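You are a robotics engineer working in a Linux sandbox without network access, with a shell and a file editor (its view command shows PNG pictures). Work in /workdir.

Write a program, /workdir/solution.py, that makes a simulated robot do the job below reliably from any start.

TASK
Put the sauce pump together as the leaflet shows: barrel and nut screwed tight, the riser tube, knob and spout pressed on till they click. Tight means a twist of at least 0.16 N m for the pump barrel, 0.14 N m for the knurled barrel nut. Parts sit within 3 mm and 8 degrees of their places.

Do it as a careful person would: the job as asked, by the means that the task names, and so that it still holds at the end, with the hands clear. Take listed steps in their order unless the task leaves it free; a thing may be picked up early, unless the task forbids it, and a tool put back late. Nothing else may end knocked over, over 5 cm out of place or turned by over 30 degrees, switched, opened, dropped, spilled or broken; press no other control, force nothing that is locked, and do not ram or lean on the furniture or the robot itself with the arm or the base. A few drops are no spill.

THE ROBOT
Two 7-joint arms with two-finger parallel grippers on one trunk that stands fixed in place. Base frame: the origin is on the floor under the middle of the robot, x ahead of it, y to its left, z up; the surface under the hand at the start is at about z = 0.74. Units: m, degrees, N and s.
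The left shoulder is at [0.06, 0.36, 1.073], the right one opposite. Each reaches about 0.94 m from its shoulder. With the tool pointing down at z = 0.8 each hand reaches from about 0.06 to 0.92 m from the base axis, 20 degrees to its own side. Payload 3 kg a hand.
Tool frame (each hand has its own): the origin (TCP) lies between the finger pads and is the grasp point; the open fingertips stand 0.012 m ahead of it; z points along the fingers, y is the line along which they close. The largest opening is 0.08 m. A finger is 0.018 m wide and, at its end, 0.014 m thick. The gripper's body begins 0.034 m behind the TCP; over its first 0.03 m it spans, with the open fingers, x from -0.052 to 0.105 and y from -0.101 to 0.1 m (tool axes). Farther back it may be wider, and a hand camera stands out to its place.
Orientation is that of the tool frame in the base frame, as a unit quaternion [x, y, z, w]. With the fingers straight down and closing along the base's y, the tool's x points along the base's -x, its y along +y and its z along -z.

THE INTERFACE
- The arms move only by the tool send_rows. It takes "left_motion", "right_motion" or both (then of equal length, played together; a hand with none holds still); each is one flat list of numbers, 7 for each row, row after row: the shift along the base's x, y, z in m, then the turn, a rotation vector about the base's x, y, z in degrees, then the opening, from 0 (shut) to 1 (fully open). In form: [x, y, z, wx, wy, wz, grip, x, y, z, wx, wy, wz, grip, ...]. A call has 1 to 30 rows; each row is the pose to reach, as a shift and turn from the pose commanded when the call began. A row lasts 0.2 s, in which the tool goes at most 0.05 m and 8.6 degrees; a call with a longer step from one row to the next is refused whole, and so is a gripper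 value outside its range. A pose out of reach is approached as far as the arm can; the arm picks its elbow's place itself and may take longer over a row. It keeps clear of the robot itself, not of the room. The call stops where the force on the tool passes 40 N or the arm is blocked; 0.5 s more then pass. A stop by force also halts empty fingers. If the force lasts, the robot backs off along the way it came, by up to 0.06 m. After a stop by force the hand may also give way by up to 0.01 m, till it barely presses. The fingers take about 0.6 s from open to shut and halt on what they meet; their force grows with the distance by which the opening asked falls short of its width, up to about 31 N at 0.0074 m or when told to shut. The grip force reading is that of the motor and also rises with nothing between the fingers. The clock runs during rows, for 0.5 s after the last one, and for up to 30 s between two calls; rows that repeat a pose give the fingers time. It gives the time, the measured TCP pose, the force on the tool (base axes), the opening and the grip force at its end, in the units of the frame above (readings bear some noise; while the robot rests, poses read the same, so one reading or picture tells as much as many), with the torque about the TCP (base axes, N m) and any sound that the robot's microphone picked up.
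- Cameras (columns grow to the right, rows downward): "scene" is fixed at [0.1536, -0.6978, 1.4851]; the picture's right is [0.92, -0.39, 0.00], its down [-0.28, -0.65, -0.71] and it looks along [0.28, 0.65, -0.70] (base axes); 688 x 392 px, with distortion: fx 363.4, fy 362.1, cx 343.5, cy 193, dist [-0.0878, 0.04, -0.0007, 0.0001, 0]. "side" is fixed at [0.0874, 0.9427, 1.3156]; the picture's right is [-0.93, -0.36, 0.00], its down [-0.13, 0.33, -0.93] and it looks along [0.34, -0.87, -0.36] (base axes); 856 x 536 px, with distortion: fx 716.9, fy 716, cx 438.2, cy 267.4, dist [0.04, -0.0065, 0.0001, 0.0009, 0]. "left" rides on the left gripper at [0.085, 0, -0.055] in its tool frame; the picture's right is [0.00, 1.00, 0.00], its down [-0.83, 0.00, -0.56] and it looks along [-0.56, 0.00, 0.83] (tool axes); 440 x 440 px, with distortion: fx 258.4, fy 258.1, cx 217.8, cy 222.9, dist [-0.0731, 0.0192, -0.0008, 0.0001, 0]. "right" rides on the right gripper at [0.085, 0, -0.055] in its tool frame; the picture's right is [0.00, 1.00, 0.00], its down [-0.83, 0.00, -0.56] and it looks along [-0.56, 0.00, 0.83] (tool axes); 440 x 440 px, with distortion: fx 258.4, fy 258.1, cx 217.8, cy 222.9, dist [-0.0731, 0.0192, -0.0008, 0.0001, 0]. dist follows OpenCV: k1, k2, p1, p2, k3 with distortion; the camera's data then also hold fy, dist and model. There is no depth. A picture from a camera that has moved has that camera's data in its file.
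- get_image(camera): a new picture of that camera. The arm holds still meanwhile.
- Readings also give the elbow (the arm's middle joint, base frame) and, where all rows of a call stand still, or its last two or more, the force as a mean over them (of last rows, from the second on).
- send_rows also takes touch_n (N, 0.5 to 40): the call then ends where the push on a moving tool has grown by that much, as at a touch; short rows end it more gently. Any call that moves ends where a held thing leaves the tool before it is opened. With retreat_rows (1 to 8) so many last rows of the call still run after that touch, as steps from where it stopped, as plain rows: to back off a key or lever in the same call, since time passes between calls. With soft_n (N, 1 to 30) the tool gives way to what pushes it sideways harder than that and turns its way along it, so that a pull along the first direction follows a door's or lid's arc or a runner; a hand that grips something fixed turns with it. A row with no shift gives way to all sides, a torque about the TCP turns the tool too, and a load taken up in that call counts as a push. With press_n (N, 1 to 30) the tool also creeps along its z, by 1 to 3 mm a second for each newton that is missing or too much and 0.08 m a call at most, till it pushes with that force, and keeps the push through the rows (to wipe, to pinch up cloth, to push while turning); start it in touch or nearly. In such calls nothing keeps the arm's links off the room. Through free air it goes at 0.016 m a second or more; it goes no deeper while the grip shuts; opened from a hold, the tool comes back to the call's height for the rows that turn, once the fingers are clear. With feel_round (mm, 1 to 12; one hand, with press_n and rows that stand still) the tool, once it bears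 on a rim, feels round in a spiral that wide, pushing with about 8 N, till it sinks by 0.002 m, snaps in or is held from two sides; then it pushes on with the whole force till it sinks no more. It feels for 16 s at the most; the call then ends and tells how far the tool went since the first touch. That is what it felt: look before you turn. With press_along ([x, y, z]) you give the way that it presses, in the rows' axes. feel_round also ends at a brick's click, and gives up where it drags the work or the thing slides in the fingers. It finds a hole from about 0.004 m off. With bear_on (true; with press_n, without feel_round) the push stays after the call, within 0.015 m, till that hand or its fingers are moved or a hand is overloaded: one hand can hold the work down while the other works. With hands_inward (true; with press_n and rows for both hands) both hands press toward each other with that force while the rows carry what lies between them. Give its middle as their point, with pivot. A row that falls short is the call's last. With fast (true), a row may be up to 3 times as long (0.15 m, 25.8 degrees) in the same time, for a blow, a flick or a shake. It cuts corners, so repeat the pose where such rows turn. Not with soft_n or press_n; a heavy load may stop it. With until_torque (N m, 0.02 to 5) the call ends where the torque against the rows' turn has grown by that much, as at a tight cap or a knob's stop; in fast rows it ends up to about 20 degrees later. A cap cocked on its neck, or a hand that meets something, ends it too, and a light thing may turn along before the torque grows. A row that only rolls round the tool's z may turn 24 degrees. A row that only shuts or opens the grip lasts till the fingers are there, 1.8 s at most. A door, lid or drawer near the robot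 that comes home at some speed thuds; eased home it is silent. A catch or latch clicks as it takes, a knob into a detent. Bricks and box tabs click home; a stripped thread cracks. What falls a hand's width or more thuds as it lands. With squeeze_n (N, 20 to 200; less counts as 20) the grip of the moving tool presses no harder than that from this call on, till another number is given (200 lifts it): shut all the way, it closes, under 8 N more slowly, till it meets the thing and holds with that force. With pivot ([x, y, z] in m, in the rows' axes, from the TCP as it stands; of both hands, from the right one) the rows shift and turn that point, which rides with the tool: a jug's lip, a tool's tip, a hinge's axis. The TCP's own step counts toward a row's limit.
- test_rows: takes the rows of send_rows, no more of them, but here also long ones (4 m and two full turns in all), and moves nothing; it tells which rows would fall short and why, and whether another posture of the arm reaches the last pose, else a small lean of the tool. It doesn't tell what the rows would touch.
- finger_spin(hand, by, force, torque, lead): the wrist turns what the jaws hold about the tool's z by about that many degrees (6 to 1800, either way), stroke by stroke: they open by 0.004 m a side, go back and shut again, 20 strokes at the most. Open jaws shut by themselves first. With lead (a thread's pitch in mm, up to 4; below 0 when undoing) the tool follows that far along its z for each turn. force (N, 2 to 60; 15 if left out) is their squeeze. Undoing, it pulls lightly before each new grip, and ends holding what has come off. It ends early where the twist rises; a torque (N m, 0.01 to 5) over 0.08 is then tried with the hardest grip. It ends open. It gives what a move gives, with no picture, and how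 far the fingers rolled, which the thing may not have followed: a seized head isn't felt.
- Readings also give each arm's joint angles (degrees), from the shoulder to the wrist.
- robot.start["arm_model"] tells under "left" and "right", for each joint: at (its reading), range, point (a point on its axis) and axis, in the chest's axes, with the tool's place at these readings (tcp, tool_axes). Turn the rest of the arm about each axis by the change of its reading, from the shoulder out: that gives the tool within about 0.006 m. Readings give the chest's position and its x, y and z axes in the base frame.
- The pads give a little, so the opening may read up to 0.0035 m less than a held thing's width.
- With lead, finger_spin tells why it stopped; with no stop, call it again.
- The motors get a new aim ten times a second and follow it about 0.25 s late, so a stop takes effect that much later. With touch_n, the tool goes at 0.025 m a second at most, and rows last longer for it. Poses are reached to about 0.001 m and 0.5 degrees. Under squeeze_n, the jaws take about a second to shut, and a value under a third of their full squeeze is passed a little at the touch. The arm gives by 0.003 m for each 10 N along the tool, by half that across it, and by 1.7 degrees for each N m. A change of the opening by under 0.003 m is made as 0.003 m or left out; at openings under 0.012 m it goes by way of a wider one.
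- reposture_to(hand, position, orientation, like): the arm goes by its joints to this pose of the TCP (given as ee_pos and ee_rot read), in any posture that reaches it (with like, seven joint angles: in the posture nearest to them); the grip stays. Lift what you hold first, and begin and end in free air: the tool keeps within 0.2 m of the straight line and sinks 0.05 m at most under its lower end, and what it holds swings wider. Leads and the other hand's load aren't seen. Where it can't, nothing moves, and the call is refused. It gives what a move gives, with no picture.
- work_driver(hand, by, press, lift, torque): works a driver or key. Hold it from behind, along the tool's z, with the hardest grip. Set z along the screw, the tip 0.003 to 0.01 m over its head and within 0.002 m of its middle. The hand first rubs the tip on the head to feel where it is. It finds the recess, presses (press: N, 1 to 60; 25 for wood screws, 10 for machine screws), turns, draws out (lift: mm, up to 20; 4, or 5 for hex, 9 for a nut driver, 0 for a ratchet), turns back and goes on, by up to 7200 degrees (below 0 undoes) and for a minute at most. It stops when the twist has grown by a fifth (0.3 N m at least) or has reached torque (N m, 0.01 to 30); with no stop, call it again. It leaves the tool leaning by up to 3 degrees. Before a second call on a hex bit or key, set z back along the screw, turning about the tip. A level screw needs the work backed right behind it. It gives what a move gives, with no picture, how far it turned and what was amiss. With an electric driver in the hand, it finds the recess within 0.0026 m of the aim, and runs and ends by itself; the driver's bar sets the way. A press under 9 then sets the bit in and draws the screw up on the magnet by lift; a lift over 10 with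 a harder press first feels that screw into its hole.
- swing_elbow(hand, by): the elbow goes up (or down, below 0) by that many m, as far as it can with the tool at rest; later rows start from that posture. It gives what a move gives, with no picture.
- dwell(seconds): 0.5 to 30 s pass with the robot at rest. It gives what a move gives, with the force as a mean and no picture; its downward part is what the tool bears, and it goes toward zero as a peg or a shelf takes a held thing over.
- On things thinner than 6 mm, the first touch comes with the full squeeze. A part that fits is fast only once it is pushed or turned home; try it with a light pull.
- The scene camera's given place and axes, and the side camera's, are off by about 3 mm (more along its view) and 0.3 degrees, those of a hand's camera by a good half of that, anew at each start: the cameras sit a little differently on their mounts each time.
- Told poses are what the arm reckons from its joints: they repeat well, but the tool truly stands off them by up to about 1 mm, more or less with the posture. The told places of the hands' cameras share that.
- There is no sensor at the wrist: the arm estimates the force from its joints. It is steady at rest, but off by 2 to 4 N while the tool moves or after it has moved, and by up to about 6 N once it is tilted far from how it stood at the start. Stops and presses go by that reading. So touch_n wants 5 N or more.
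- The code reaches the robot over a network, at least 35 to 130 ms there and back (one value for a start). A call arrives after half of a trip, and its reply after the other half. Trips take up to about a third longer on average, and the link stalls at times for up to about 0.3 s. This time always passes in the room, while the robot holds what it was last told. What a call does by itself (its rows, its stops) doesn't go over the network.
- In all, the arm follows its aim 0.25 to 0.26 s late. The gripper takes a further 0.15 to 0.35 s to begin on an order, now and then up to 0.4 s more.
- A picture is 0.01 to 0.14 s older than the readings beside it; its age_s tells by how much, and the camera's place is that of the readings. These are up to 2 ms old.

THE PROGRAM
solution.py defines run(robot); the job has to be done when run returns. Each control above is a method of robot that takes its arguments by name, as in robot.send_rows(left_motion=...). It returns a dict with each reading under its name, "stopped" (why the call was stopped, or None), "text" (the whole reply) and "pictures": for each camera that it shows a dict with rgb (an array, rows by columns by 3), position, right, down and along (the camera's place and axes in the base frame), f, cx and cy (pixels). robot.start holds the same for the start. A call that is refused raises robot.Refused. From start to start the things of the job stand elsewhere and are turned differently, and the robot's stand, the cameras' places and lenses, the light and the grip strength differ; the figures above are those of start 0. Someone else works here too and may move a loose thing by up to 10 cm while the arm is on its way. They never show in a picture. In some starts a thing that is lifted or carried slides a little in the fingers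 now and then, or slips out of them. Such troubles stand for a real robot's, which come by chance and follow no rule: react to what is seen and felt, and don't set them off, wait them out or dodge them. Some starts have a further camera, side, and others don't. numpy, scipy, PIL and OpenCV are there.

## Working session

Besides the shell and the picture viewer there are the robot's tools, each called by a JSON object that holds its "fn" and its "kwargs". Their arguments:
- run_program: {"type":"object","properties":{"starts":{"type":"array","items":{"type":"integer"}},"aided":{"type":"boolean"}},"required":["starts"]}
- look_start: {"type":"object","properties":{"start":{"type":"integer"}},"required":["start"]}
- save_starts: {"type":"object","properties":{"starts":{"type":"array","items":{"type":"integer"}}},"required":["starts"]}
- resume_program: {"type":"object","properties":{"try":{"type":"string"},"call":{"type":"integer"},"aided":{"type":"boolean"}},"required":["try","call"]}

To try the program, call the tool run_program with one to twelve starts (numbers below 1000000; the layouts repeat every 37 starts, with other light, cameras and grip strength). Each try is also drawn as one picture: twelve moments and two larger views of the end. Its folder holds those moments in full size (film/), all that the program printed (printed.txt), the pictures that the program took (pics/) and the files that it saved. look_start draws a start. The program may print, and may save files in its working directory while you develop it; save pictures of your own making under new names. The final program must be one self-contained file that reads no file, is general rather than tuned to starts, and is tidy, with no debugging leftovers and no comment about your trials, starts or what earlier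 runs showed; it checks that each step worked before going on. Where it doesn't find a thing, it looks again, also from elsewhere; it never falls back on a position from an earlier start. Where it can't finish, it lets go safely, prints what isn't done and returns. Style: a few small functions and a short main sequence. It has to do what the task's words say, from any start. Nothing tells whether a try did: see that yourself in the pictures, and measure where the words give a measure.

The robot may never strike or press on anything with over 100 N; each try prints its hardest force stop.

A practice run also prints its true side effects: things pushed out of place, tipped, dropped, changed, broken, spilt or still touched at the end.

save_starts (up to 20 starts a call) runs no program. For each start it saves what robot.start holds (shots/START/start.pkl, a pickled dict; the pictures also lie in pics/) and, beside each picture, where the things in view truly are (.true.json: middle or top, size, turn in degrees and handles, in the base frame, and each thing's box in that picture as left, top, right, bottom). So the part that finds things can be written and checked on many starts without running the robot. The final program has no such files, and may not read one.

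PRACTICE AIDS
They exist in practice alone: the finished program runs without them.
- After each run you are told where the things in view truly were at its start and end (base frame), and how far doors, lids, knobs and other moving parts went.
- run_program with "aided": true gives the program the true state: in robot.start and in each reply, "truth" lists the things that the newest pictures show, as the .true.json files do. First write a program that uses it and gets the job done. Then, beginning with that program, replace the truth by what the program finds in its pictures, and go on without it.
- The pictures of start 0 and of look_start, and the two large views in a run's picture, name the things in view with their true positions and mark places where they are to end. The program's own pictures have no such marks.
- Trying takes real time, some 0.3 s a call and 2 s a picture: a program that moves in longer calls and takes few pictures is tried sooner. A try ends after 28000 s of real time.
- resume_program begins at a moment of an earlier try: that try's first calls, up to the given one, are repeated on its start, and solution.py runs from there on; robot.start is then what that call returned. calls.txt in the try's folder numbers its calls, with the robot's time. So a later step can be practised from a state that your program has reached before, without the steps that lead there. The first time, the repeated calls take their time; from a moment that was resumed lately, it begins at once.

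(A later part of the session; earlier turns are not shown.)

```bash
cd /workdir; cat src/00_head.py src/20_parts.py src/45_arms.py src/50_hands.py
```

```text
"""Assembles the sauce pump in the order of its leaflet.

Every part has a solid model. The hand cameras find a part by fitting the model's
edges to their pictures; the same models serve to choose grasps that touch nothing else.
Poses are 4 x 4 matrices in the base frame, in metres.
"""
import collections
import copy
import functools
import heapq
import itertools

import cv2
import numpy as np
from scipy.spatial import cKDTree
from scipy.spatial.transform import Rotation

MM = 0.001
TABLE_Z = 0.74
HANDS = ("left", "right")
RANDOM = np.random.default_rng(0)


class Trouble(Exception):
    """A step could not be done."""


# ---------------------------------------------------------------- poses

def shift(x=0.0, y=0.0, z=0.0):
    pose = np.eye(4)
    pose[:3, 3] = x, y, z
    return pose


def turn(x=0.0, y=0.0, z=0.0):
    """The turn by a rotation vector in degrees."""
    pose = np.eye(4)
    pose[:3, :3] = cv2.Rodrigues(np.radians([x, y, z]))[0]
    return pose


def pose_from(position, axes):
    return shift(*position) @ turn(*Rotation.from_matrix(np.transpose(axes)).as_rotvec(degrees=True))


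def inverse(pose):
    return np.linalg.inv(pose)


def carry(pose, points):
    return np.asarray(points) @ pose[:3, :3].T + pose[:3, 3]


def rotation_vector(pose):
    return Rotation.from_matrix(pose[:3, :3]).as_rotvec(degrees=True)


def unit(v):
    return v / (np.linalg.norm(v, axis=-1, keepdims=True) + 1e-12)


def apart(a, b):
    """The distance between two poses."""
    return np.linalg.norm(a[:3, 3] - b[:3, 3])


def turn_between(a, b):
    """The angle between two poses."""
    return np.degrees(np.arccos(np.clip((a[:3, :3] * b[:3, :3]).sum() / 2 - 0.5, -1, 1)))


def angle(a, b):
    return np.degrees(np.arctan2(np.linalg.norm(np.cross(a, b)), np.dot(a, b)))


def swing(a, b):
    """The shortest turn that takes direction a to direction b."""
    axis = np.cross(a, b)
    if np.linalg.norm(axis) < 1e-9:
        axis = np.cross(a, [0.6, 0.8, 0.01])
    return turn(*unit(axis) * angle(a, b))


def about(point, motion):
    """The motion, taken about the point instead of the origin."""
    return shift(*point) @ motion @ shift(*-np.asarray(point))


def spun(pose, frame, angles):
    """The pose, turned by each of the angles about the z axis of a frame in it."""
    return [pose @ frame @ turn(z=degrees) @ inverse(frame) for degrees in angles]


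def under(pose):
    """The point on the table under a pose."""
    return np.r_[pose[:2, 3], TABLE_Z]


def heading(pose):
    return np.degrees(np.arctan2(pose[1, 0], pose[0, 0]))


def wrapped(degrees):
    return (degrees + 180) % 360 - 180


def lines(*corners, step=0.045):
    """Poses a row apart that lead in straight lines from the first corner through the others, and come to rest at each."""
    poses = []
    for start, end in zip(corners, corners[1:]):
        count = int(np.ceil(max(apart(start, end) / step, turn_between(start, end) / 7.5) - 1e-4))
        way, spin = (end - start)[:3, 3], rotation_vector(end @ inverse(start))
        poses += [shift(*way * share) @ about(start[:3, 3], turn(*spin * share)) @ start for share in np.linspace(0, 1, count + 1)[1:]] + [end] * (count > 0)
    return poses


UP = np.array([0.0, 0.0, 1.0])
DOWN = turn(y=180)


# ---------------------------------------------------------------- the things, in millimetres, each from the middle of its foot
# The table, the wall at its end and the void before it are given from the middle of the barrel board.

SOCKET_GAP = 66.3
SLAB = ((-155, -110, 0), (155, 110, 12.5))
LEAFLET_COLUMN = 80
LEAFLET_GRID = ([((0, y, 14.5), (0, y, 275.5)) for y in range(-200, 201, LEAFLET_COLUMN)]
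                + [((0, -200, z), (0, 200, z)) for z in (6, 14.5, 101.5, 188.5, 275.5)])
SHAPES = {
    "table": [Plate((-220, -870, -100), (600, 760, 0), drawn=False)],
    "wall": [Plate((-1000, -1870, 0), (1000, -870, 1000), drawn=False)],
    "void": [Box((-800, -870, -1), (-208, 760, 0), drawn=False)],
    "barrel board": [Plate(*SLAB, spacing=4), Tube(7.7, 13, 21, 4.8, rims=(1,)).at(-115, 0), Tube(7.7, 13, 21, 4.8, rims=(1,)).at(-115, -70),
                     Tube(18.4, 13, 20.5, rims=(1,)).at(-110, 68), Tube(15.3, 20.5, 24, rims=(1,)).at(-110, 68),
                     Tube(10.9, 13, 27, rims=(1,)).at(-19.5, -50), Tube(15.2, 13, 27, rims=(1,)).at(100, 60),
                     Tube(15.8, 13, 35, 11.6, rims=(1,)).at(100, -50)],
    "lid board": [Plate(*SLAB, spacing=4), Tube(5, 13, 21, rims=(1,)).at(-85, -75), Tube(5.5, 13, 24, rims=(1,)).at(0, -75),
                  Box((60, -63, 13), (140, -57, 25)), Box((60, 56, 13), (140, 62, 25))],
    "leaflet": [Drawing((0, -210, 0), (60, 210, 308), LEAFLET_GRID, 6).at(turned=turn(y=30))],
    "print": [Box((0, -210, 22), (1, 210, 308), drawn=False).at(turned=turn(y=30))],
    "block": [Plate((-50, -99.2, 0), (50, 50.8, 5.5), corner=12), Box((-8.8, -49, 5.5), (8.8, -26, 23.3)),
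              Tube(26.8, 5.5, 28.5, 12.7), Tube(26.8, 28.5, 48, 22.1, rims=(1,)),
              Tube(17, 5.5, 27.5, 9.8).at(y=-SOCKET_GAP), Tube(17, 27.5, 48, 12.7, rims=(1,)).at(y=-SOCKET_GAP)],
    "large ball": [Ball(11)],
    "small ball": [Ball(8)],
    "seal": [Tube(20.2, 0, 5.6, 17.3)],
    "barrel": [Tube(19.9, 0, 70, 16.8, rims=(0,)), Tube(25.9, 70, 73, 16.8), Tube(20, 73, 89, 16.8)],
    "riser": [Tube(10.9, 0, 76), Tube(15.9, 76, 79.5), Tube(10.9, 79.5, 125), Tube(6.8, 125, 137, 4.7)],
    "lid": [Plate((-48.2, -104.2, 0), (48.2, 45.8, 2.5), [(0, 0, 20.8), (0, -SOCKET_GAP, 11.8)]),
            Box((-50.7, -104.2, 0), (-48.2, 45.8, 13.7)), Box((48.2, -104.2, 0), (50.7, 45.8, 13.7))],
    "spring": [Coil(16, 1.2, 55, 7)],
    "plunger": [Tube(16.4, 0, 12.3), Tube(6.9, 12.3, 96), Tube(3.9, 96, 107.5)],
    "nut": [Tube(25.2, 0, 14, 20.4, rims=(0,)), Tube(25.2, 14, 18, 7.8, rims=(1,))],
    "yellow collar": [Tube(14.9, 0, 12, 7.5)],
    "green collar": [Tube(14.9, 0, 12, 7.5)],
    "knob": [Tube(18.9, 0, 18), Tube(18.9, 18, 24, top=13, rims=(1,))],
    "spout": [Tube(11.9, 0, 24, 7.8, rims=(0,)), Tube(11.9, 24, 28, top=8), pipe((-11, 0, 20.1), (-73, 0, 28.8), 5.6),
              pipe((-73, 0, 28.8), (-84, 0, 21.7), 5.6), pipe((-84, 0, 21.7), (-84.5, 0, 6.7), 5.6, rims=(1,))],
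}
SPOUT_PIPE = shift(-11 * MM, 0, 20.1 * MM) @ turn(y=-82)
BOARDS = {"barrel board": ("block", "seal", "barrel", "plunger", "spring", "riser", "large ball", "small ball"),
          "lid board": ("yellow collar", "green collar", "lid", "knob", "nut", "spout")}
FIXTURES = ("table", "wall", "leaflet", *BOARDS)
BALLS = ("large ball", "small ball")
LONG = ("barrel", "riser", "spring", "plunger")
ALIKE_AT_BOTH_ENDS = ("seal", "spring", "yellow collar", "green collar")
LEVELS, LID_LEVEL = (0, 13, 22), 112
COLOURS = {"seal": "red", "knob": "black", "yellow collar": "yellow", "green collar": "green"}
# How a thing may lie: its turn about x, or about x and y.
ROLLS = collections.defaultdict(lambda: (0, 0, 30, 55, 90, 180), {
    **dict.fromkeys(("block", *BALLS), (0,)), **dict.fromkeys(LONG, (0, 82, 90, 98)), "spout": range(0, 360, 30),
    "lid": (0, 0, 0, 12, -12, 33, -33, (0, 33), (0, -33))})

# In the leaflet's order: where each part ends in the block's frame, what it goes onto, and how low the tool may follow it.
Place = collections.namedtuple("Place", "y z mate lowest", defaults=(0,))
PLACES = {
    "large ball": Place(0, 6, "block", 62),
    "small ball": Place(-SOCKET_GAP, 12, "block", 62),
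    "seal": Place(0, 30, "block", 49),
    "barrel": Place(0, 36, "block"),
    "riser": Place(-SOCKET_GAP, 30, "block"),
    "lid": Place(0, 110, "riser"),
    "spring": Place(0, 30, "barrel", 142),
    "plunger": Place(0, 85, "barrel"),
    "nut": Place(0, 114, "plunger", 163),
    "yellow collar": Place(0, 132, "plunger", 163),
    "green collar": Place(0, 144, "plunger", 171),
    "knob": Place(0, 183, "plunger"),
    "spout": Place(-SOCKET_GAP, 155, "riser"),
}
SCREWED, PRESSED, KEYED = ("barrel", "nut"), ("riser", "knob", "spout"), ("lid", "spout")
SUNK = (*BALLS, "seal", "spring")
THREAD_LENGTH, THREAD_PITCH, STROKE_STEP = 6 * MM, 2 * MM, 6
TIGHT = 0.18  # N m
TRIES = 8

OPEN = 0.08
ARM_GIVE = 1.7  # degrees for each N m
WRIST = np.array([0, 0, -0.2, 1])
CAMERA = shift(0.085, 0, -0.055) @ turn(y=-34.24) @ turn(z=90)
PAD_LINES = [((9.3, 1, 9.13), (9.3, 12.3, 9.13)), ((9.3, 2, -5.72), (9.3, 7.5, -5.72)), ((9.3, 9.12, -4.7), (9.17, 9.12, 7.9)),
             ((9.3, 14, -4.7), (9.12, 14, 7.9)), ((-8.1, 1.5, -5.79), (-8.1, 7, -5.79)), ((-7, 8.2, -5.72), (8.3, 8.2, -5.72))]
PAD_EDGES = [Drawing((0, 0, 0), (0, 0, 0), [[(x, side * (40 + y), z) for x, y, z in line] for line in PAD_LINES for side in (1, -1)], 1)]
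PALM = [Box((-21, -102, -66), (21, 102, -34)), Box((-31, -102, -100), (31, 102, -66)), Box((-52, -17, -83), (-21, 17, -43)),
        Box((68, -15, -88), (108, 15, -48)), Box((21, -15, -100), (90, 15, -75)), Tube(45, -260, -100), Box((-25, 0, -150), (25, 90, -110))]


def fingers(width, extra=0):
    """The fingers in the tool frame at that opening, grown by extra millimetres."""
    inner = width / MM / 2
    steps = ((9, 0, 14, -6, 12), (10.5, 3, 19, -18, -6), (10.5, 7, 26, -34, -18))
    return [Box((-x - extra, inner + near - extra, z0 - extra), (x + extra, inner + far + extra, z1 + extra), drawn=False).at(turned=turn(z=side))
            for x, near, far, z0, z1 in steps for side in (0, 180)]


# ---------------------------------------------------------------- the arms

class Arm:
    """The kinematics of one arm. Methods take rows of joint angles in degrees."""
    SEEDS = np.array([(0, 10, swivel, 120, wrist, 50, roll) for swivel in (0, 30, -30) for wrist in (0, 90, -90) for roll in (-150, -45, 60)], float)

    def __init__(self, start, side):
        model, chest = start["arm_model"][side], pose_from(start["chest position"], start["chest axes"])
        self.points, self.axes = carry(chest, model["point"]), unit(model["axis"] @ chest[:3, :3].T)
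        self.at, self.limits = np.array(model["at"]), np.transpose(model["range"])
        self.tool = chest @ pose_from(model["tcp"], model["tool_axes"])

    def links(self, joints):
        """How each link has moved since the start."""
        turns = (np.radians(joints - self.at)[..., None] * self.axes).reshape(-1, 3)
        moves = poses_at(np.tile(self.points, (len(joints), 1)), turns).reshape(-1, 7, 4, 4) @ [shift(*-point) for point in self.points]
        return np.stack(list(itertools.accumulate(moves.swapaxes(0, 1), np.matmul)), 1)

    def tools(self, joints):
        return self.links(joints)[:, -1] @ self.tool

    def sweep(self, *rows):
        """The tool's poses, a short step apart, while the joints move evenly from each row to the next."""
        poses = self.tools(np.vstack([np.linspace(start[0], end[0], 300) for start, end in zip(rows, rows[1:])]))
        steps = np.cumsum([max(apart(a, b) / 0.03, turn_between(a, b) / 6) for a, b in zip(poses, poses[1:])]).astype(int)
        return list(poses[1:][np.diff(steps, append=-1) != 0])

    def solve(self, goal, joints, free=(1, 1, 1, 1, 1, 1, 1)):
        """Moves the free joints as little as needed to bring the tool to the goal; gives the rows and a cost for each."""
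        for _ in range(40):
            links = self.links(joints)
            tools, axes = links[:, -1] @ self.tool, np.einsum("njab,jb->nja", links[..., :3, :3], self.axes)
            points = np.einsum("njab,jb->nja", links[..., :3, :3], self.points) + links[..., :3, 3]
            error = np.c_[goal[:3, 3] - tools[:, :3, 3], 0.2 * Rotation.from_matrix(goal[:3, :3] @ tools[:, :3, :3].swapaxes(1, 2)).as_rotvec()]
            missed = np.linalg.norm(error, axis=1) > 1 * MM
            if not missed.any():
                break
            slopes = np.dstack([np.cross(axes, tools[:, None, :3, 3] - points), 0.2 * axes]) * np.c_[list(free)]
            step = slopes @ np.linalg.solve(slopes.swapaxes(1, 2) @ slopes + 1e-4 * np.eye(6), error[..., None])
            joints = np.clip(joints + np.clip(np.degrees(step[..., 0]), -25, 25), *self.limits)
        room = np.minimum(joints - self.limits[0], self.limits[1] - joints)
        elbow = points[:, 3] - self.points[0]
        at_other_shoulder = np.linalg.norm(tools[:, :3] @ WRIST - self.points[0] * (1, -1, 1), axis=1) < 0.21
        elbow_astray = (elbow[:, 1] * np.sign(self.points[0, 1]) > 0.11) | (elbow[:, 2] < 0)
        awkward = missed | (room.min(1) < 4) | (abs(joints[:, 4]) > 125) | elbow_astray | at_other_shoulder
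        return joints, np.where(awkward, np.inf, np.exp(-room / 15).sum(1) + abs(joints[:, 2]) / 30 + abs(joints[:, 4]) / 200)

    def trace(self, joints, poses):
        """Follows the poses from each row; gives the last rows and the highest costs on the way."""
        worst = np.zeros(len(joints))
        for pose in poses:
            joints, costs = self.solve(pose, joints)
            worst = np.maximum(worst, costs)
        return joints, worst

    def posture(self, goal, *further):
        """The easiest row at the goal from which the further poses can be followed, and its cost: endless if there is none."""
        joints, costs = self.solve(goal, self.SEEDS, free=(1, 1, 0, 1, 1, 1, 1))
        if costs.min() < np.inf:
            costs[costs < np.inf] += self.trace(joints[costs < np.inf], further)[1]
        return joints[[costs.argmin()]], costs.min()

    def lifted(self, pose, joints, height):
        """The pose raised toward that height as far as the arm goes with ease, and the row there."""
        for higher in lines(pose, shift(z=max(0, height - pose[2, 3])) @ pose, step=0.02):
            moved, costs = self.solve(higher, joints)
            if costs[0] == np.inf and (self.solve(pose, joints)[1][0] < np.inf or abs(moved - joints).max() > 10):
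                break
            pose, joints = higher, moved
        return pose, joints


# ---------------------------------------------------------------- the hands

PALM_SKIN = skin_of(PALM, 7 * MM)


def tool_at(x, y, z, yaw=0.0):
    return shift(x, y, z) @ turn(z=yaw) @ DOWN


@functools.lru_cache(None)
def finger_skin(millimetres):
    return skin_of(fingers(millimetres * MM), 3 * MM)


@functools.lru_cache(None)
def part_skin(name):
    return skin_of(SHAPES[name], 6 * MM)


def crowding(pose, opening, bodies):
    """A cost for the gripper's nearness to the bodies; endless if it might touch them."""
    tips = gaps(carry(pose, finger_skin(round(opening / MM))), bodies)
    if tips.min() < 1 * MM:
        return np.inf
    palm = gaps(carry(pose, PALM_SKIN), bodies).min()
    return np.exp(-tips / (4 * MM)).sum() / 10 + 6 * np.exp(-palm / (5 * MM)) if palm > 2.5 * MM else np.inf


class Link:
    """The robot, with its latest readings and the number of clicks heard."""

    def __init__(self, robot):
        self.robot, self.readings, self.clicks = robot, dict(robot.start), 0

    def call(self, control, **arguments):
        try:
            reply = getattr(self.robot, control)(**arguments)
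        except self.robot.Refused as refusal:
            raise Trouble(f"the robot refused {control}: {refusal}") from refusal
        self.readings.update(reply)
        self.clicks += any(sound in str(reply.get("heard")) for sound in ("snap", "click"))
        return reply


class Hand:
    """One arm with its gripper and camera. While it holds a part, hold is that part's pose in the tool frame."""

    def __init__(self, link, scene, side):
        self.link, self.scene, self.side, self.arm = link, scene, side, Arm(link.readings, side)
        self.sign, self.shoulder = 1 if side == "left" else -1, self.arm.points[0]
        self.aim, self.opening, self.lens, self.failures = self.pose, OPEN, CAMERA[:3, 3], []
        self.other = self.part = self.grasp = self.hold = None

    def read(self, key):
        return self.link.readings[f"{self.side}_{key}"]

    @property
    def pose(self):
        return poses_at([self.read("ee_pos")], [Rotation.from_quat(self.read("ee_rot")).as_rotvec()])[0]

    @property
    def joints(self):
        return np.array([self.read("joint angles")])

    def bodies(self):
        """The gripper and what it holds."""
        held = [(SHAPES[self.part], self.pose @ self.hold)] if self.part else []
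        return [(PALM + fingers(self.read("gripper_width")), self.pose), *held]

    def skin(self):
        """Points on the gripper and what it holds, in the tool frame."""
        held = [carry(self.hold, part_skin(self.part))] if self.part else []
        return np.vstack([PALM_SKIN, finger_skin(round(max(self.opening, self.read("gripper_width")) / MM)), *held])

    def easy_yaw(self, point):
        """The tool's yaw at that point with the wrist in the middle of its range."""
        way = point - self.shoulder
        return np.degrees(np.arctan2(way[1], way[0])) - 45 * self.sign

    def strain(self, pose):
        """A rough cost for how awkward a pose is for the arm, and for being like one in which something went wrong."""
        wrist = pose[:3] @ WRIST
        roll = wrapped(heading(swing(pose[:3, 2], -UP) @ pose @ DOWN) - self.easy_yaw(wrist))
        cost = (roll / 130) ** 4 + angle(pose[:3, 2], -UP) / 30 + np.exp((abs(np.linalg.norm(wrist - self.shoulder) - 0.52) - 0.2) / 0.04)
        alike = [failure for failure in self.failures if apart(pose, failure) < 0.1 and angle(pose[:3, 2], failure[:3, 2]) < 12]
        return cost + sum(1 + 2 * (turn_between(pose, failure) < 20) for failure in alike)

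    def motion(self, poses):
        """The rows for these poses, with turns that count on beyond half a turn."""
        rows, turned = [], np.zeros(3)
        for pose in poses:
            short = rotation_vector(pose @ inverse(self.aim))
            turned = min((short, short - 360 * unit(short)), key=lambda vector: np.linalg.norm(vector - turned))
            rows += [*(pose - self.aim)[:3, 3], *turned, self.opening / OPEN]
        return {f"{self.side}_motion": [float(value) for value in rows]}

    def check_grip(self, stopped):
        if "left the tool" in str(stopped):
            self.link.call("dwell", seconds=1)
        if self.part and not self.grips():
            part, self.part = self.part, None
            self.scene.traces[part] = under(self.pose)
            raise Trouble(f"the {part} left the {self.side} hand")

    def follow(self, poses, **options):
        """Goes through the poses; tells why it stopped early, if it did."""
        stopped = None
        while poses and not stopped:
            turned = np.cumsum([turn_between(a, b) for a, b in zip([self.aim, *poses], poses[:30])])
            now, poses = poses[:sum(turned < 175)], poses[sum(turned < 175):]
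            reply = self.link.call("send_rows", **self.motion(now), **options)
            stopped = reply["stopped"] or ("out of reach" if "out of reach" in reply["text"] else None)
            self.aim = self.pose if stopped or "press_n" in options else now[-1]
        self.check_grip(stopped)
        return stopped

    def pass_through(self, poses):
        stopped = self.follow(poses)
        if stopped:
            raise Trouble(f"the {self.side} hand did not get through: {stopped}")

    def move(self, *corners, step=0.045):
        """Goes through free air in straight lines."""
        self.pass_through(lines(self.aim, *corners, step=step))

    def reposture(self, goal, joints):
        """Goes through free air by the joints. Where the robot declines, as it does to tip a held part far, rows trace the same way first."""
        place = {"position": goal[:3, 3].tolist(), "orientation": Rotation.from_matrix(goal[:3, :3]).as_quat().tolist()}
        for _ in range(2):
            try:
                stopped = self.link.call("reposture_to", hand=self.side, like=joints[0].tolist(), **place)["stopped"]
            except Trouble:
                self.pass_through(self.arm.sweep(self.joints, joints))
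                continue
            self.aim = self.pose if stopped else goal
            self.check_grip(stopped)
            if stopped:
                raise Trouble(f"the {self.side} arm did not get through: {stopped}")
            break

    def effort(self, goal, *further):
        return self.arm.posture(goal, *further)[1]

    def clears(self, poses):
        """Whether the gripper and its load keep off everything on that way, and more so far from its ends."""
        room, steps = least_gaps(self.skin()[::3], poses, self.scene.bodies() + self.other.bodies()), np.arange(len(poses))
        return (room > np.minimum(9 + 5 * np.minimum(steps, steps[::-1]), 20) * MM).all()

    def arrives(self, goal, *further):
        """Goes up, across over all things and down to the goal, if the arm can go on from there through the further poses.
        It crosses in a straight line where that leaves the elbow well placed, and swings up from the shoulder where the tool
        can't rise far enough. Balls, which bounce, are carried low and slowly."""
        (posture, effort), ball = self.arm.posture(goal, *further), self.part in BALLS
        lowest = (TABLE_Z + 0.04 if ball else self.scene.level()) - min((self.skin() @ pose[2, :3]).min() for pose in (self.aim, goal))
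        for rise, swung in [(rise, 0) for rise in np.arange(0, 0.2, 0.02)] + [(0, 8), (0, 16), (0, 28)] if effort < np.inf else ():
            (first, start), (last, end) = self.arm.lifted(self.aim, self.joints, lowest + rise), self.arm.lifted(goal, posture, lowest + rise)
            reached, costs = self.arm.trace(start, lines(first, last))
            straight = not swung and costs[0] < np.inf and abs(reached - end).max() < 20
            between = [row - (0, swung, 0, 0, 0, 0, 0) for row in (start, end) if swung]
            if self.clears(lines(first, last, step=0.03)[:-2] if straight else self.arm.sweep(start, *between, end)[:-1]):
                if not straight:
                    self.move(first)
                    for row in between:
                        self.reposture(self.arm.tools(row)[0], row)
                    self.reposture(last, end)
                self.move(*[first] * bool(straight), last, goal, step=0.012 if ball else 0.045)
                return True
        return False

    def travel(self, goal, *further):
        """Goes to the goal, which counts among the failures till it is reached."""
        self.failures.append(goal)
        if not self.arrives(goal, *further):
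            raise Trouble(f"the {self.side} hand has no way to {goal[:3, 3].round(2)}")
        self.failures.pop()

    def settle(self, goal):
        """Goes to a pose close by and makes up for what the arm falls short of it."""
        for _ in range(2):
            self.aim = self.pose
            if apart(self.aim, goal) > 0.3 * MM or turn_between(self.aim, goal) > 0.3:
                self.move(goal)

    def creep(self, goal, step=2.5 * MM):
        """Goes slowly in a straight line to the goal or a touch; gives the way that is left."""
        way = unit(goal[:3, 3] - self.aim[:3, 3])
        while True:
            before = self.pose
            stopped = self.follow(lines(self.aim, goal, step=step), touch_n=6)
            left = (goal - self.pose)[:3, 3] @ way
            if stopped == "out of reach":
                raise Trouble(f"the {self.side} hand is at the end of its reach")
            if stopped:
                self.aim = shift(*-left * way) @ goal
            if not stopped or apart(before, self.pose) < 1 * MM or left < 0.5 * MM:
                return left

    def jaws(self, opening):
        self.opening = opening
        self.follow([self.aim])

    def grips(self):
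        return abs(self.read("gripper_width") - self.opening) > 1.5 * MM

    def release(self, opening):
        self.part = None
        self.jaws(opening)

    def park(self):
        """Takes the hand out of the way; an empty one so high that the other can reach under it."""
        home = tool_at(0.36, 0.4 * self.sign, 1.1 if self.part else 1.35, yaw=-45 * self.sign)
        if apart(self.aim, home) > 0.01:
            self.travel(home)

    def look(self):
        data = self.link.call("get_image", camera=self.side)["pictures"][self.side]
        camera = pose_from(carry(self.pose, self.lens), [data["right"], data["down"], data["along"]])
        return Picture(data, camera, [(fingers(self.read("gripper_width"), 1.5), self.pose)])

    def views(self, point, rolls, height, aside=0.0, screens=()):
        """Pictures from about that height over the point, with the fingers pointing down and moved aside toward the camera:
        one for each roll that the arm can take without the screens hiding the point."""
        self.opening, inward = self.opening if self.part else OPEN, unit((self.shoulder - point) * (1, 1, 0))
        offsets = [nearer * inward + higher * UP for nearer in (0, 0.04, -0.04, 0.08, -0.08, 0.15) for higher in np.arange(0, 0.2, 0.015)]
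        for roll in rolls:
            for place in point + height * UP + sorted(offsets, key=lambda offset: np.linalg.norm(offset * (2, 2, 1))):
                pose = tool_at(*place, yaw=self.easy_yaw(place) + roll * self.sign) @ shift(x=aside)
                in_view = not hidden(point[None], carry(pose, self.lens), screens)[0]
                if in_view and gaps(carry(pose, self.skin()), self.scene.bodies()).min() > 20 * MM and self.arrives(pose):
                    yield self.look()
                    break

    def calibrate(self, pictures):
        """Finds where the lens really sits from where the pictures show the open fingers, and corrects the pictures."""
        last, tool = pictures[-1], self.pose
        data = {"rgb": np.mean([picture.image for picture in pictures], 0), "f": last.focal, "cx": last.centre[0], "cy": last.centre[1]}
        blend = Picture(data, inverse(tool) @ last.pose)
        guesses = [shift(*np.array(offset) * MM) for offset in itertools.product(range(-6, 7), range(-5, 6), range(-4, 5, 2))]
        guesses.sort(key=lambda guess: -blend.match(carry_edges(guess, PAD_EDGES[0].edges), 1.5)[2].sum())
        offset = best_fit(PAD_EDGES, guesses[:4], [blend], leeway(2, 2, 0.01, 0.01))[0][:3, 3]
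        self.lens = self.lens - offset
        for picture in pictures:
            picture.pose = picture.pose @ shift(*-offset @ CAMERA[:3, :3])
```

```bash
cd /workdir; cat src/60_grasps.py src/70_steps.py src/90_main.py
```

```text
# ---------------------------------------------------------------- choosing grasps
# A handle is a round stretch of a part that the jaws can close on (or open into). The tool may spin round it, be pitched
# from along it to across it, stand back from it, and roll to pinch it by its faces. Only a final grasp, from the part's
# top end, can set it in; the others serve to hand it over or to get it out of a tight spot.

Handle = collections.namedtuple("Handle", "frame width pitches backs spins inside rolls cost", defaults=(None, None, (0,), 0))
Grasp = collections.namedtuple("Grasp", "pose frame width ready shut final cost")
ALONG, ACROSS = (0, 15, -15), (90, -90, 72, -72, 108, -108)
ANYHOW = (*ALONG, 30, -30, 42, -42, 54, -54, *ACROSS, 150, -150, 180)
STANDOFF = 0.04


def up_by(millimetres, y=0):
    return shift(0, y * MM, millimetres * MM)


def along_shank(heights, width, backs, frame=np.eye(4)):
    """Handles for taking a long part across, the first being the best."""
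    return [Handle(frame @ up_by(z), width, ACROSS, backs, cost=0.4 * index) for index, z in enumerate(heights)]


HANDLES = {
    "large ball": [Handle(up_by(11), 22, (0,), (8,))],
    "small ball": [Handle(up_by(8), 16, (0,), (8,))],
    "seal": [Handle(up_by(7), 3, (0,), (12,), inside=(0, 7))],
    "barrel": [Handle(up_by(81), 40, ALONG, (7.5,)), *along_shank((35, 20, 50), 40, (0, 4))],
    "riser": [Handle(up_by(112), 22, ALONG, (0,)), *along_shank((55, 42, 30, 63, 18, 93, 105), 22, (1, 4, 7.5)),
              Handle(up_by(77.75), 3.5, (90,), (23.3,), rolls=(90, -90), cost=9)],
    "lid": [Handle(up_by(8, -29), 70.5, (0,), (8,), (90, 270), (60, 80))],
    "spring": [Handle(up_by(44), 31.5, ALONG, (6,)), *along_shank((15, 27), 31.5, (0, 4))],
    "plunger": [Handle(up_by(85), 13.6, ALONG, (3,)), *along_shank((45, 30, 60, 80), 13.6, (2, 5, 8))],
    "nut": [Handle(up_by(9), 49.6, ANYHOW, (7, 9, 11))],
    "yellow collar": [Handle(up_by(6), 29.4, ANYHOW, (8.5, 10.5, 12.5))],
    "green collar": [Handle(up_by(6), 29.4, ANYHOW, (8.5, 10.5, 12.5))],
    "knob": [Handle(up_by(9), 37.5, ANYHOW, (8, 10))],
    "spout": [Handle(up_by(18), 23.6, ALONG, (7, 9), (0, 180, 12, -12, 168, 192)),
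              *along_shank((50, 40, 30), 11.2, (4, 6.5, 9), SPOUT_PIPE),
              Handle(up_by(4), 23.6, ACROSS, (3, 7), (90, 270, 70, 250, 110, 290), cost=4),
              Handle(up_by(4), 23.6, (180, 160, -160, 140, -140), (6, 8), cost=3)],
}


def grasps_of(name, pose):
    """All grasps of a part that lies in that pose, in the part's frame."""
    for handle in HANDLES[name]:
        spins = handle.spins or np.degrees(np.arctan2(*(pose @ handle.frame)[2, 1::-1])) + np.arange(0, 360, 15)
        openings = [handle.inside] if handle.inside else [(handle.width + room, 0) for room in (16, 7)]
        for spin, pitch, roll in itertools.product(spins, handle.pitches, handle.rolls):
            frame, final = handle.frame @ turn(z=spin), abs(pitch) < 60
            tool, cost = frame @ turn(y=-pitch) @ DOWN @ turn(z=roll), handle.cost + (abs(pitch) / 10 if final else 7 + abs(abs(pitch) - 90) / 40)
            for back, (ready, shut) in itertools.product(handle.backs, openings):
                tight = (back - handle.backs[0]) / 3 + 1.5 * (ready < openings[0][0])
                yield Grasp(tool @ up_by(-back), frame, handle.width * MM, ready * MM, shut * MM, final, cost + tight)


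def loose_opening(grasp):
    """The opening that lets the part go."""
    return grasp.ready if grasp.shut else grasp.width + 6 * MM


def standing_off(tool, distance=STANDOFF):
    return tool @ shift(z=-distance)


def cheapest(options, count, extra=lambda *option: 0):
    """The cheapest of the options (cost, hand, tool pose, ...), leaving out those much like a cheaper one.
    An extra cost is worked out only for those that come into question."""
    queue, taken = sorted((option[0], index, False) for index, option in enumerate(options)), []
    while queue and queue[0][0] < np.inf and len(taken) < count:
        cost, index, complete = heapq.heappop(queue)
        hand, tool, *rest = options[index][1:]
        if any(hand is other and apart(tool, like) < 8 * MM and turn_between(tool, like) < 12 for other, like in taken):
            continue
        if complete:
            taken.append((hand, tool))
            yield hand, tool, *rest
        else:
            heapq.heappush(queue, (cost + extra(hand, tool, *rest), index, True))


def setting_in(name, place, hold):
    """The tool's pose at the end of setting a part in, before any turning."""
    tool = shift(z=THREAD_LENGTH * (name in SCREWED)) @ place @ inverse(hold)
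    return shift(z=max(0, place[2, 3] + (PLACES[name].lowest - PLACES[name].z) * MM - tool[2, 3])) @ tool


def hovering(scene, name, tool, hold):
    """That pose raised till the part is just over its mate."""
    return shift(z=top_of(*mate_of(scene, name)) + 12 * MM - (tool @ hold)[2, 3]) @ tool


def setting_cost(hand, name, grasp, hold, tool):
    """A cost for the gripper's nearness to the assembly at that pose, and for the arm's effort."""
    room = crowding(tool, max(loose_opening(grasp), grasp.width), hand.scene.bodies(name))
    return room + hand.effort(hovering(hand.scene, name, tool, hold), tool) / 2 if room < np.inf else room


def settings(hand, name, grasp, hold):
    """The ways to set the part in, the easiest first: the hand, the tool's pose and the part's turn about its own axis."""
    options = []
    for spin in [turn(z=spin) for spin in range(0, 1 if name in KEYED else 360, 15)]:
        tool = setting_in(name, hand.scene.place(name) @ spin, hold)
        options.append((hand.strain(tool), hand, tool, spin))
    return cheapest(options, 12, lambda _, tool, spin: setting_cost(hand, name, grasp, hold, tool))


def keyed_cost(hand, name, grasp):
    """What a grasp will cost when a part that goes in only one way round is set in."""
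    if name not in KEYED or not grasp.final:
        return 0
    tool = setting_in(name, hand.scene.place(name), inverse(grasp.pose))
    return hand.strain(tool) + setting_cost(hand, name, grasp, inverse(grasp.pose), tool)


def meetings(giver, name, held, hold):
    """The giver's poses and the taker's grasps for handing a part over, the easiest first."""
    taker, giving, options = giver.other, [(PALM + fingers(held.ready), np.eye(4))], []
    for grasp in grasps_of(name, hold):
        taken = hold @ grasp.pose
        cost = grasp.cost + crowding(taken, grasp.ready, giving) if grasp.cost < 2.3 else np.inf
        cost += keyed_cost(taker, name, grasp) if cost < np.inf else 0
        for slew, spin in itertools.product((0, 30, -30), range(0, 360, 20)) if cost < np.inf else ():
            toward = carry(turn(z=slew), (0, -giver.sign, 0))
            pose = turn(*toward * spin) @ swing(UP - taken[:3, 2], toward)
            if max(pose[2, 2], (pose @ taken)[2, 2]) < 0.1:
                lowest = min(carry(tool, PALM_SKIN[::10])[:, 2].min() for tool in (pose, pose @ taken))
                pose = shift(0.58, 0, giver.scene.level() - min(lowest, -0.08)) @ pose
                askew = sum(abs(tool[0, 2] - 0.15) for tool in (pose, pose @ taken))
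                options.append((cost + giver.strain(pose) + taker.strain(pose @ taken) + 2 * askew, taker, pose @ taken, pose, grasp))
    for _, tool, pose, grasp in cheapest(options, 30):
        if giver.effort(pose, standing_off(pose, 0.08)) + taker.effort(standing_off(tool, 0.1), tool) < np.inf:
            yield pose, grasp


def choose_pick(cell, name):
    """The hand, tool pose and grasp for picking a part up; if possible so that it can then be set in or handed over."""
    scene, options, makeshifts = cell.scene, [], []
    found, bodies = above_table(SHAPES[name], scene.poses[name]), scene.bodies(name)
    for pose in [found] + [found @ about(middle_of(SHAPES[name]), DOWN)] * (name in ALIKE_AT_BOTH_ENDS):
        for grasp in grasps_of(name, pose):
            tool = pose @ grasp.pose
            if tool[2, 2] < -0.64:
                options += [(grasp.cost + hand.strain(tool) + 4 * (hand is not cell.nearer(tool[:3, 3])), hand, tool, grasp) for hand in cell.hands]
    for hand, tool, grasp in cheapest(options, 150, lambda hand, tool, grasp: crowding(tool, grasp.ready, bodies) + min(keyed_cost(hand, name, grasp), 8)):
        if crowding(standing_off(tool), grasp.ready, bodies) + hand.effort(standing_off(tool), tool, shift(z=0.1) @ tool) < np.inf:
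            if any((settings if grasp.final else meetings)(hand, name, grasp, inverse(grasp.pose))):
                return hand, tool, grasp
            makeshifts.append((hand, tool, grasp))
    if not makeshifts:
        raise Trouble(f"there is no way to grasp the {name}")
    return makeshifts[0]


def strokes_ahead(stroke):
    """The poses that try out a stroke: from standing off, and twice forth and back."""
    return standing_off(stroke[0]), *(stroke[::3] + stroke[::-3]) * 2


def choose_stroke(cell, name, opening):
    """A hand and the tool poses of a long and easy stroke that turns a screwed part clockwise."""
    place, bodies, options = shift(z=THREAD_LENGTH / 2) @ cell.scene.place(name), cell.scene.bodies(name), []
    grips = [up_by(91) @ DOWN] if name == "barrel" else [up_by(15) @ turn(y=pitch) @ DOWN @ up_by(-6) for pitch in (44, -44)]
    for hand, grip in itertools.product(cell.hands, grips):
        tools = [place @ turn(z=-STROKE_STEP * index) @ grip for index in range(360 // STROKE_STEP)]
        costs = [crowding(tool, opening, bodies) + hand.strain(tool) for tool in tools]
        for count, first in itertools.product((36, 24, 18, 12), range(0, len(tools), 3)):
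            arc = np.arange(first, first + count) % len(tools)
            stroke = [shift(z=-THREAD_PITCH * step / len(tools)) @ tools[index] for step, index in enumerate(arc)]
            options.append((np.take(costs, arc).mean() + 60 / count, hand, stroke[0], stroke))
    for hand, _, stroke in cheapest(options, 1, lambda hand, _, stroke: hand.effort(*strokes_ahead(stroke))):
        return hand, stroke
    raise Trouble(f"there is no way to turn the {name}")


# ---------------------------------------------------------------- handling parts

def take(hand, name, tool, grasp):
    """Goes in from standing off, and grips."""
    hand.settle(standing_off(tool, 0.025))
    left = hand.creep(tool)
    if left < 2.5 * MM:
        if name == "seal":
            hand.creep(standing_off(tool, -5 * MM), step=0.8 * MM)
        hand.jaws(grasp.shut)
        if hand.grips() and abs(hand.read("gripper_width") - grasp.width) < 3 * MM:
            hand.part, hand.grasp = name, grasp
            hand.hold = shift(*(inverse(hand.pose) @ tool)[:3, 3] * (1, 0, 1)) @ inverse(grasp.pose)
            return
    width = hand.read("gripper_width")
    hand.jaws(grasp.ready)
    hand.creep(standing_off(tool))
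    raise Trouble(f"the {hand.side} hand missed the {name}: {left / MM:.0f} mm short, {width / MM:.0f} mm open")


def measure_hold(hand, picture):
    """Fits the held part to a picture of the hand's own camera, first as if it had slid a little, then also as if it had
    slid or swung far; gives how far it has: endless if it isn't seen. The fingers hide the balls and the seal."""
    if hand.part in (*BALLS, "seal"):
        return 0
    pose, skin, slack = hand.pose @ hand.hold, part_skin(hand.part), leeway(1.5, 1.5, 1, 4) * (1, 0.1, 1, 0.1, 1, 1)
    near = [hand.pose @ shift(x * MM, 0, z * MM) @ hand.hold for x, z in ((0, 0), (5, 0), (-5, 0), (0, 5), (0, -5), (0, 10))]
    near += spun(pose, hand.grasp.frame, (-24, -12, 12, 24)) * (hand.part == "spout")
    far = [hand.pose @ motion @ hand.hold for motion in [*map(up_by, range(15, 40, 5)), *(turn(y=y) for y in range(-45, 46, 10))]]
    for guesses, enough in ((near, 0.33), (near + far, 0.2)):
        fitted, share = best_fit(SHAPES[hand.part], guesses, [picture], slack, reaches=COARSE[2:], pivot=hand.grasp.frame, favour=1.2)
        if share > enough:
            hand.hold = inverse(hand.pose) @ fitted
            return np.linalg.norm(carry(fitted, skin) - carry(pose, skin), axis=1).max()
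    return np.inf


def let_down(hand, depth):
    """Lowers the held part till it rests, and lets go."""
    hand.creep(shift(z=-depth) @ hand.aim)
    hand.scene.poses[hand.part] = hand.pose @ hand.hold
    hand.release(hand.grasp.ready)
    hand.move(shift(z=0.05) @ hand.aim)


def pick(cell, name):
    """Finds a part and lifts it; gives the hand that holds it."""
    scene, pictures = cell.scene, locate(cell, name)
    scene.doubts[name] += 1
    hand, tool, grasp = choose_pick(cell, name)
    if name == "lid":
        study(cell, hand)
    hand.opening = grasp.ready
    cell.use(hand).travel(standing_off(tool), tool)
    before, picture = scene.poses[name], hand.look()
    pose = scene.refine(name, before, [*pictures, picture])[0]
    correction = carry(pose @ inverse(before), tool[:3, 3]) - tool[:3, 3]
    if scene.refine(name, pose, [picture])[1] < GLIMPSED or np.linalg.norm(correction) > 5 * MM:
        raise Trouble(f"the {name} is not where it was")
    take(hand, name, shift(*correction) @ tool, grasp)
    del scene.poses[name], scene.doubts[name]
    hand.move(shift(z=0.05) @ hand.aim, step=0.01)
    if measure_hold(hand, hand.look()) > 20 * MM:
        let_down(hand, 0.05)
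        raise Trouble(f"the {name} does not lie in the fingers as it should")
    return hand


def meet(cell, giver):
    """Holds the part out where the other hand can reach it; gives that hand's grasp."""
    for pose, grasp in meetings(cell.use(giver), giver.part, giver.grasp, giver.hold):
        if giver.arrives(pose, standing_off(pose, 0.08)):
            return grasp
    name = giver.part
    put_down(cell, giver)
    raise Trouble(f"the {name} can't be handed over as it is held")


def hand_over(cell, giver):
    """Passes the part to the other hand, which takes it from its top end."""
    name, taker = giver.part, giver.other
    grasp = meet(cell, giver)
    measure_hold(giver, giver.look())
    held = giver.pose @ giver.hold
    taker.opening = grasp.ready
    taker.travel(standing_off(held @ grasp.pose, 0.1), held @ grasp.pose)
    taker.move(standing_off(held @ grasp.pose))
    seen = fit(SHAPES[name], held, [taker.look()], leeway(1.5, 1.5, 1, 1), giver.bodies()[:1], COARSE[2:])[0]
    try:
        take(taker, name, seen @ grasp.pose, grasp)
    except Trouble:
        taker.move(standing_off(taker.aim, 0.06))
        raise
    giver.release(giver.grasp.ready)
    giver.move(standing_off(giver.aim, 0.08))
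    measure_hold(cell.use(taker), taker.look())
    return taker


def put_down(cell, hand):
    """Stands or lays what the hand holds on the freest spot of its board."""
    scene, skin = cell.scene, cell.use(hand).skin()
    axis = (DOWN @ hand.hold @ hand.grasp.frame)[:3, 2]
    level = swing(axis, axis * (1, 1, 0) if abs(axis[2]) < 0.5 else axis * UP) @ DOWN
    level[2, 3] = 13 * MM - carry(level, skin)[:, 2].min()
    spots = carry(scene.poses[list(BOARDS)[hand.sign < 0]], list(itertools.product(np.linspace(-0.09, 0.06, 6), np.linspace(-0.06, 0.06, 5), [0])))
    taken = cKDTree(np.vstack([carry(pose, skin_of(solids, 10 * MM)) for solids, pose in scene.screens()]))
    tool = max((shift(*spot) @ turn(z=hand.easy_yaw(spot) + roll) @ level for spot in spots for roll in (0, 45, -45, 90, -90)),
               key=lambda tool: taken.query(carry(tool, skin[::3]))[0].min())
    hand.travel(shift(z=0.03) @ tool, tool)
    let_down(hand, 0.05)


def lower(hand, name, goal):
    """Lowers the part to the goal, feeling for the way in where it lands on a rim; tells whether it got there."""
    beyond, near = 0 if PLACES[name].lowest else 5 * MM, (6 if name in PRESSED else 3.5) * MM
    for feeling in (True, False):
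        left = hand.creep(shift(z=goal[2, 3] - beyond - hand.aim[2, 3]) @ hand.aim) - beyond
        if left > near and feeling:
            hand.follow([hand.aim] * 3, press_n=10, feel_round=3, press_along=[0, 0, -1])
        if hand.pose[2, 3] - goal[2, 3] < near:
            return not beyond or left > -4 * MM
    return False


def press(hand, clicks):
    """Pushes the held part down till one more click has been heard; tells whether it has."""
    rest = hand.read("contact_force")[2]
    for _ in range(12):
        if hand.link.clicks > clicks or hand.read("contact_force")[2] > rest + 31:
            break
        hand.follow([shift(z=-1.2 * MM) @ hand.aim] * 2)
    hand.follow([shift(z=hand.pose[2, 3] - hand.aim[2, 3]) @ hand.aim] * 2)
    return hand.link.clicks > clicks


def set_in(cell, hand):
    """Carries the held part to the assembly, sets it in and lets go."""
    scene, name, clicks = cell.scene, hand.part, cell.link.clicks
    for _, tool, spin in settings(cell.use(hand), name, hand.grasp, hand.hold):
        if hand.arrives(hovering(scene, name, tool, hand.hold), tool):
            break
    else:
        put_down(cell, hand)
        raise Trouble(f"the {name} can't be set in as it is held")
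    picture = hand.look()
    measure_hold(hand, picture)
    if name != "lid" and not measure_block(scene, [picture], [(SHAPES[name], hand.pose @ hand.hold)]):
        raise Trouble("the block is not where it was")
    goal = setting_in(name, scene.place(name) @ spin, hand.hold)
    above = hovering(scene, name, goal, hand.hold)
    hand.settle(above)
    if not lower(hand, name, goal) or name in PRESSED and not press(hand, clicks):
        height = hand.pose[2, 3] - goal[2, 3]
        hand.creep(shift(z=above[2, 3] - hand.aim[2, 3]) @ hand.aim)
        raise Trouble(f"the {name} did not go home; it stayed {height / MM:.0f} mm above its place")
    hand.release(loose_opening(hand.grasp))
    scene.poses[name], scene.wound[name] = scene.place(name), 0
    hand.move(shift(z=0.03) @ hand.aim, step=0.015)


def push_home(cell, name):
    """Presses on a part that stands loose in its place, with the shut fingertips."""
    scene, hand = cell.scene, cell.active
    top = np.r_[scene.place(name)[:2, 3], top_of(SHAPES[name], scene.place(name)) + 12 * MM]
    tool = min((tool_at(*top, yaw=yaw) for yaw in range(0, 360, 15)), key=lambda tool: hand.strain(tool) + crowding(tool, 0, scene.bodies(name)))
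    hand.opening = 0
    hand.travel(standing_off(tool, 0.02))
    hand.creep(shift(z=-4 * MM) @ tool)
    clicked = press(hand, cell.link.clicks)
    hand.move(standing_off(tool, 0.02))
    if not clicked:
        raise Trouble(f"the {name} did not click")


def turn_once(hand, stroke, degrees, opening, axis):
    """Grips, turns so far along the stroke and comes back open; gives the turn and the twist that the part took at its end.
    The twist shows in the wrist's torque, and in how far the arm springs back as the jaws open."""
    hand.jaws(0)
    gripped = hand.grips()
    if gripped and hand.follow(stroke[1:-2][:round(degrees / STROKE_STEP)], until_torque=0.35):
        hand.follow([about(axis, turn(z=-more)) @ hand.aim for more in (2, 4, 4)])
    loaded, torque = hand.pose, hand.read("wrist_torque")[2]
    hand.jaws(opening)
    twists = torque - hand.read("wrist_torque")[2], rotation_vector(loaded @ inverse(hand.pose))[2] / ARM_GIVE
    reached = np.argmin([turn_between(pose, hand.aim) for pose in stroke])
    hand.follow(lines(hand.aim, stroke[reached]) + stroke[reached::-1])
    return gripped * reached * STROKE_STEP, gripped * np.mean(twists)


def reach_round(cell, name, opening):
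    """Brings an open hand round a screwed part; gives the hand and its stroke."""
    hand, stroke = choose_stroke(cell, name, opening)
    cell.use(hand).opening = opening
    hand.travel(*strokes_ahead(stroke))
    if hand.creep(stroke[0]) > 3 * MM:
        raise Trouble(f"something is in the way at the {name}")
    return hand, stroke


def found_tight(twists):
    """Whether two strokes in a row have met the twist, or the last one far more than that."""
    return min(twists[-2:]) > TIGHT or twists[-1] > 2.5 * TIGHT


def screw(cell, name):
    """Turns a part clockwise till it is tight. Each stroke is centred on the block as it then stands, and short
    at the thread's end, so that it doesn't drag the block round. An arm that drifts toward its limits begins anew."""
    scene, twists, opening = cell.scene, [0], (HANDLES[name][0].width + 13) * MM
    hand, stroke = reach_round(cell, name, opening)
    while not found_tight(twists) and len(twists) < 45:
        if len(twists) > 1 and hand.arm.trace(hand.joints, stroke + stroke[::-1])[1][0] == np.inf:
            hand.move(standing_off(hand.aim))
            hand, stroke = reach_round(cell, name, opening)
        before = scene.place(name)
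        if not measure_block(scene, [hand.look()]):
            break
        scene.poses[name] = scene.place(name)
        stroke = [shift(*(scene.place(name) - before)[:2, 3]) @ pose for pose in stroke]
        hand.move(stroke[0])
        thread_left = max(0, 360 * THREAD_LENGTH / THREAD_PITCH - scene.wound[name]) * (twists[-1] < TIGHT)
        degrees, twist = turn_once(hand, stroke, thread_left + 12, opening, scene.place(name)[:3, 3])
        scene.wound[name] += degrees
        twists.append(twist)
    hand.move(standing_off(hand.aim))
    if not found_tight(twists):
        raise Trouble(f"the {name} did not get tight")


# ---------------------------------------------------------------- the job

def was_over_its_place(scene, name):
    point = scene.last_known(name)
    return point is not None and "block" in scene.poses and np.hypot(*(point - scene.place(name)[:3, 3])[:2]) < 0.03


def bring(cell, name):
    """Gets a part into its place, from wherever it is. One that was let go or lost over the assembly may be there already."""
    scene, hand = cell.scene, next((hand for hand in cell.hands if hand.part), None)
    landed = not hand and was_over_its_place(scene, name)
    if hand or landed or "block" not in scene.poses:
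        study(cell, hand.other if hand else cell.active)
    if landed and (scene.wound[name] > 90 or height_in_place(cell, name) is not None):
        scene.poses[name] = scene.place(name)
    else:
        hand = hand or pick(cell, name)
        set_in(cell, hand if hand.grasp.final else hand_over(cell, hand))


def install(cell, name):
    """Does one step of the leaflet, and tries again where something goes wrong."""
    scene, clicks = cell.scene, cell.link.clicks
    for attempt in range(TRIES):
        try:
            if attempt:
                cell.stand_back()
            bring(cell, name)
            if name in SCREWED:
                screw(cell, name)
            if name in PRESSED and cell.link.clicks == clicks:
                push_home(cell, name)
            height = height_in_place(cell, name)
            if height is not None and abs(height) < 3 * MM:
                scene.mounted[name] = inverse(scene.poses["block"]) @ scene.place(name)
                scene.poses.pop(name, None)
                return
            raise Trouble(f"the {name} is not seen in its place")
        except Trouble as trouble:
            print(f"Trying again: {trouble}.")
            cell.active.failures.append(cell.active.aim)
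    raise Trouble(f"the {name} is not in its place after {TRIES} tries")


def clear_away(cell):
    for hand in sorted(cell.hands, key=lambda hand: bool(hand.part)):
        try:
            if hand.part:
                put_down(cell, hand)
            hand.park()
        except Trouble as trouble:
            print(f"While clearing away: {trouble}.")


def run(robot):
    cell = Cell(robot)
    try:
        survey(cell)
        for name in PLACES:
            install(cell, name)
        print("The pump is assembled.")
    except Trouble as trouble:
        print(f"Stopped: {trouble}. Not done:", ", ".join(name for name in PLACES if name not in cell.scene.mounted))
    clear_away(cell)
```

```bash
cd /workdir; cat dev/plan.py; ls runs | tail -40; nproc
```

```text
exec(open('/workdir/dev/ev.py').read())
import time
VERB=sys.argv[1]=='m'
Hand.check_grip=lambda h,s:None
def dry(run,verbose):
    f=sorted(glob.glob(f'/workdir/runs/{run}/state_*.pkl'),key=lambda f:int(f.split('_')[-1][:-4]))[0]
    c=cell_of(pickle.load(open(f,'rb'))); s=c.scene; R=c.link.robot; out=[]
    for e in events(run):
        if e['kind']=='find' and e['span']<0.1 and e['result'][1]>0.36 and e['name'] not in ('barrel',) and apart(e['result'][0],s.poses.get(e['name'],np.eye(4)))<0.02: s.poses[e['name']]=e['result'][0]
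    for n in PLACES:
        t=time.time(); R.log=[]; msg=''
        try:
            if n not in s.poses: raise Trouble('not found')
            h,tool,g=choose_pick(c,n); h.opening=g.ready; c.use(h).travel(standing_off(tool),tool); h.move(tool)
            h.part,h.grasp,h.hold,h.opening=n,g,inverse(g.pose),g.shut; del s.poses[n]; h.move(shift(z=0.05)@h.aim); msg+='' if VERB and n in SCREWED else f'{att(h,tool)} c{g.cost:.1f} w{g.width*1000:.0f}'
            if not g.final:
                k=h.other; g=meet(c,h); T=h.aim@h.hold@g.pose; k.opening=g.ready; k.travel(standing_off(T,0.1),T); k.move(T); msg+=f' meet {att(h,h.aim)} {att(k,T)}'
                k.part,k.grasp,k.hold=n,g,inverse(g.pose); h.part=None; h.move(standing_off(h.aim,0.08)); h=c.use(k)
            for _,tool,spin in settings(h,n,h.grasp,h.hold):
                if h.arrives(hovering(s,n,tool,h.hold),tool): break
            else: raise Trouble('cannot set')
            h.move(tool); h.part=None; s.poses[n]=s.place(n); h.move(shift(z=0.03)@h.aim)
            if n in SCREWED:
                h,st=choose_stroke(c,n,(HANDLES[n][0].width+13)*MM); c.use(h).travel(*strokes_ahead(st)); h.move(st[0]); msg+=f' stroke {att(h,st[0])} {len(st)} {h.joints.round()}'
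                for _ in range(3): h.follow(st[1:-2]); h.follow(st[-3::-1])
                msg+=f' {h.joints.round()}'; h.move(standing_off(h.aim))
        except Trouble as tr: msg+=f' !!!! {tr}'
        for h in c.hands: h.part=None
        s.mounted[n]=inverse(s.poses['block'])@s.place(n); s.poses.pop(n,None)
        awk=[l for l in R.log if l[0]=='awkward']
        if verbose or '!!!!' in msg or awk or n in ('barrel','nut') and VERB: out.append(f'  {n} {msg} repo {len(R.log)-len(awk)} {time.time()-t:.1f}s {[(a[1][0],a[2].astype(int).tolist(),a[3]) for a in awk[:1]]}')
    return f'{run} t={R.t:.0f}\n'+'\n'.join(out)
if __name__=='__main__':
    import multiprocessing as mp
    v=sys.argv[1]=='v'; runs=sys.argv[2:]
    with mp.Pool(2) as P:
        for o in P.starmap(dry,[(r,v) for r in runs]): print(o)
047_start143
047_start144
048_start200
048_start201
048_start202
048_start203
048_start204
048_start205
048_start206
048_start207
048_start208
048_start209
049_start210
049_start211
049_start212
049_start213
049_start214
049_start215
049_start216
049_start217
049_start218
049_start219
049_start220
049_start221
050_start214
051_start214
051_start222
051_start223
051_start224
051_start225
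051_start226
051_start227
051_start228
051_start229
051_start230
051_start231
051_start232
052_start226
052_start230
053_start230
2
```

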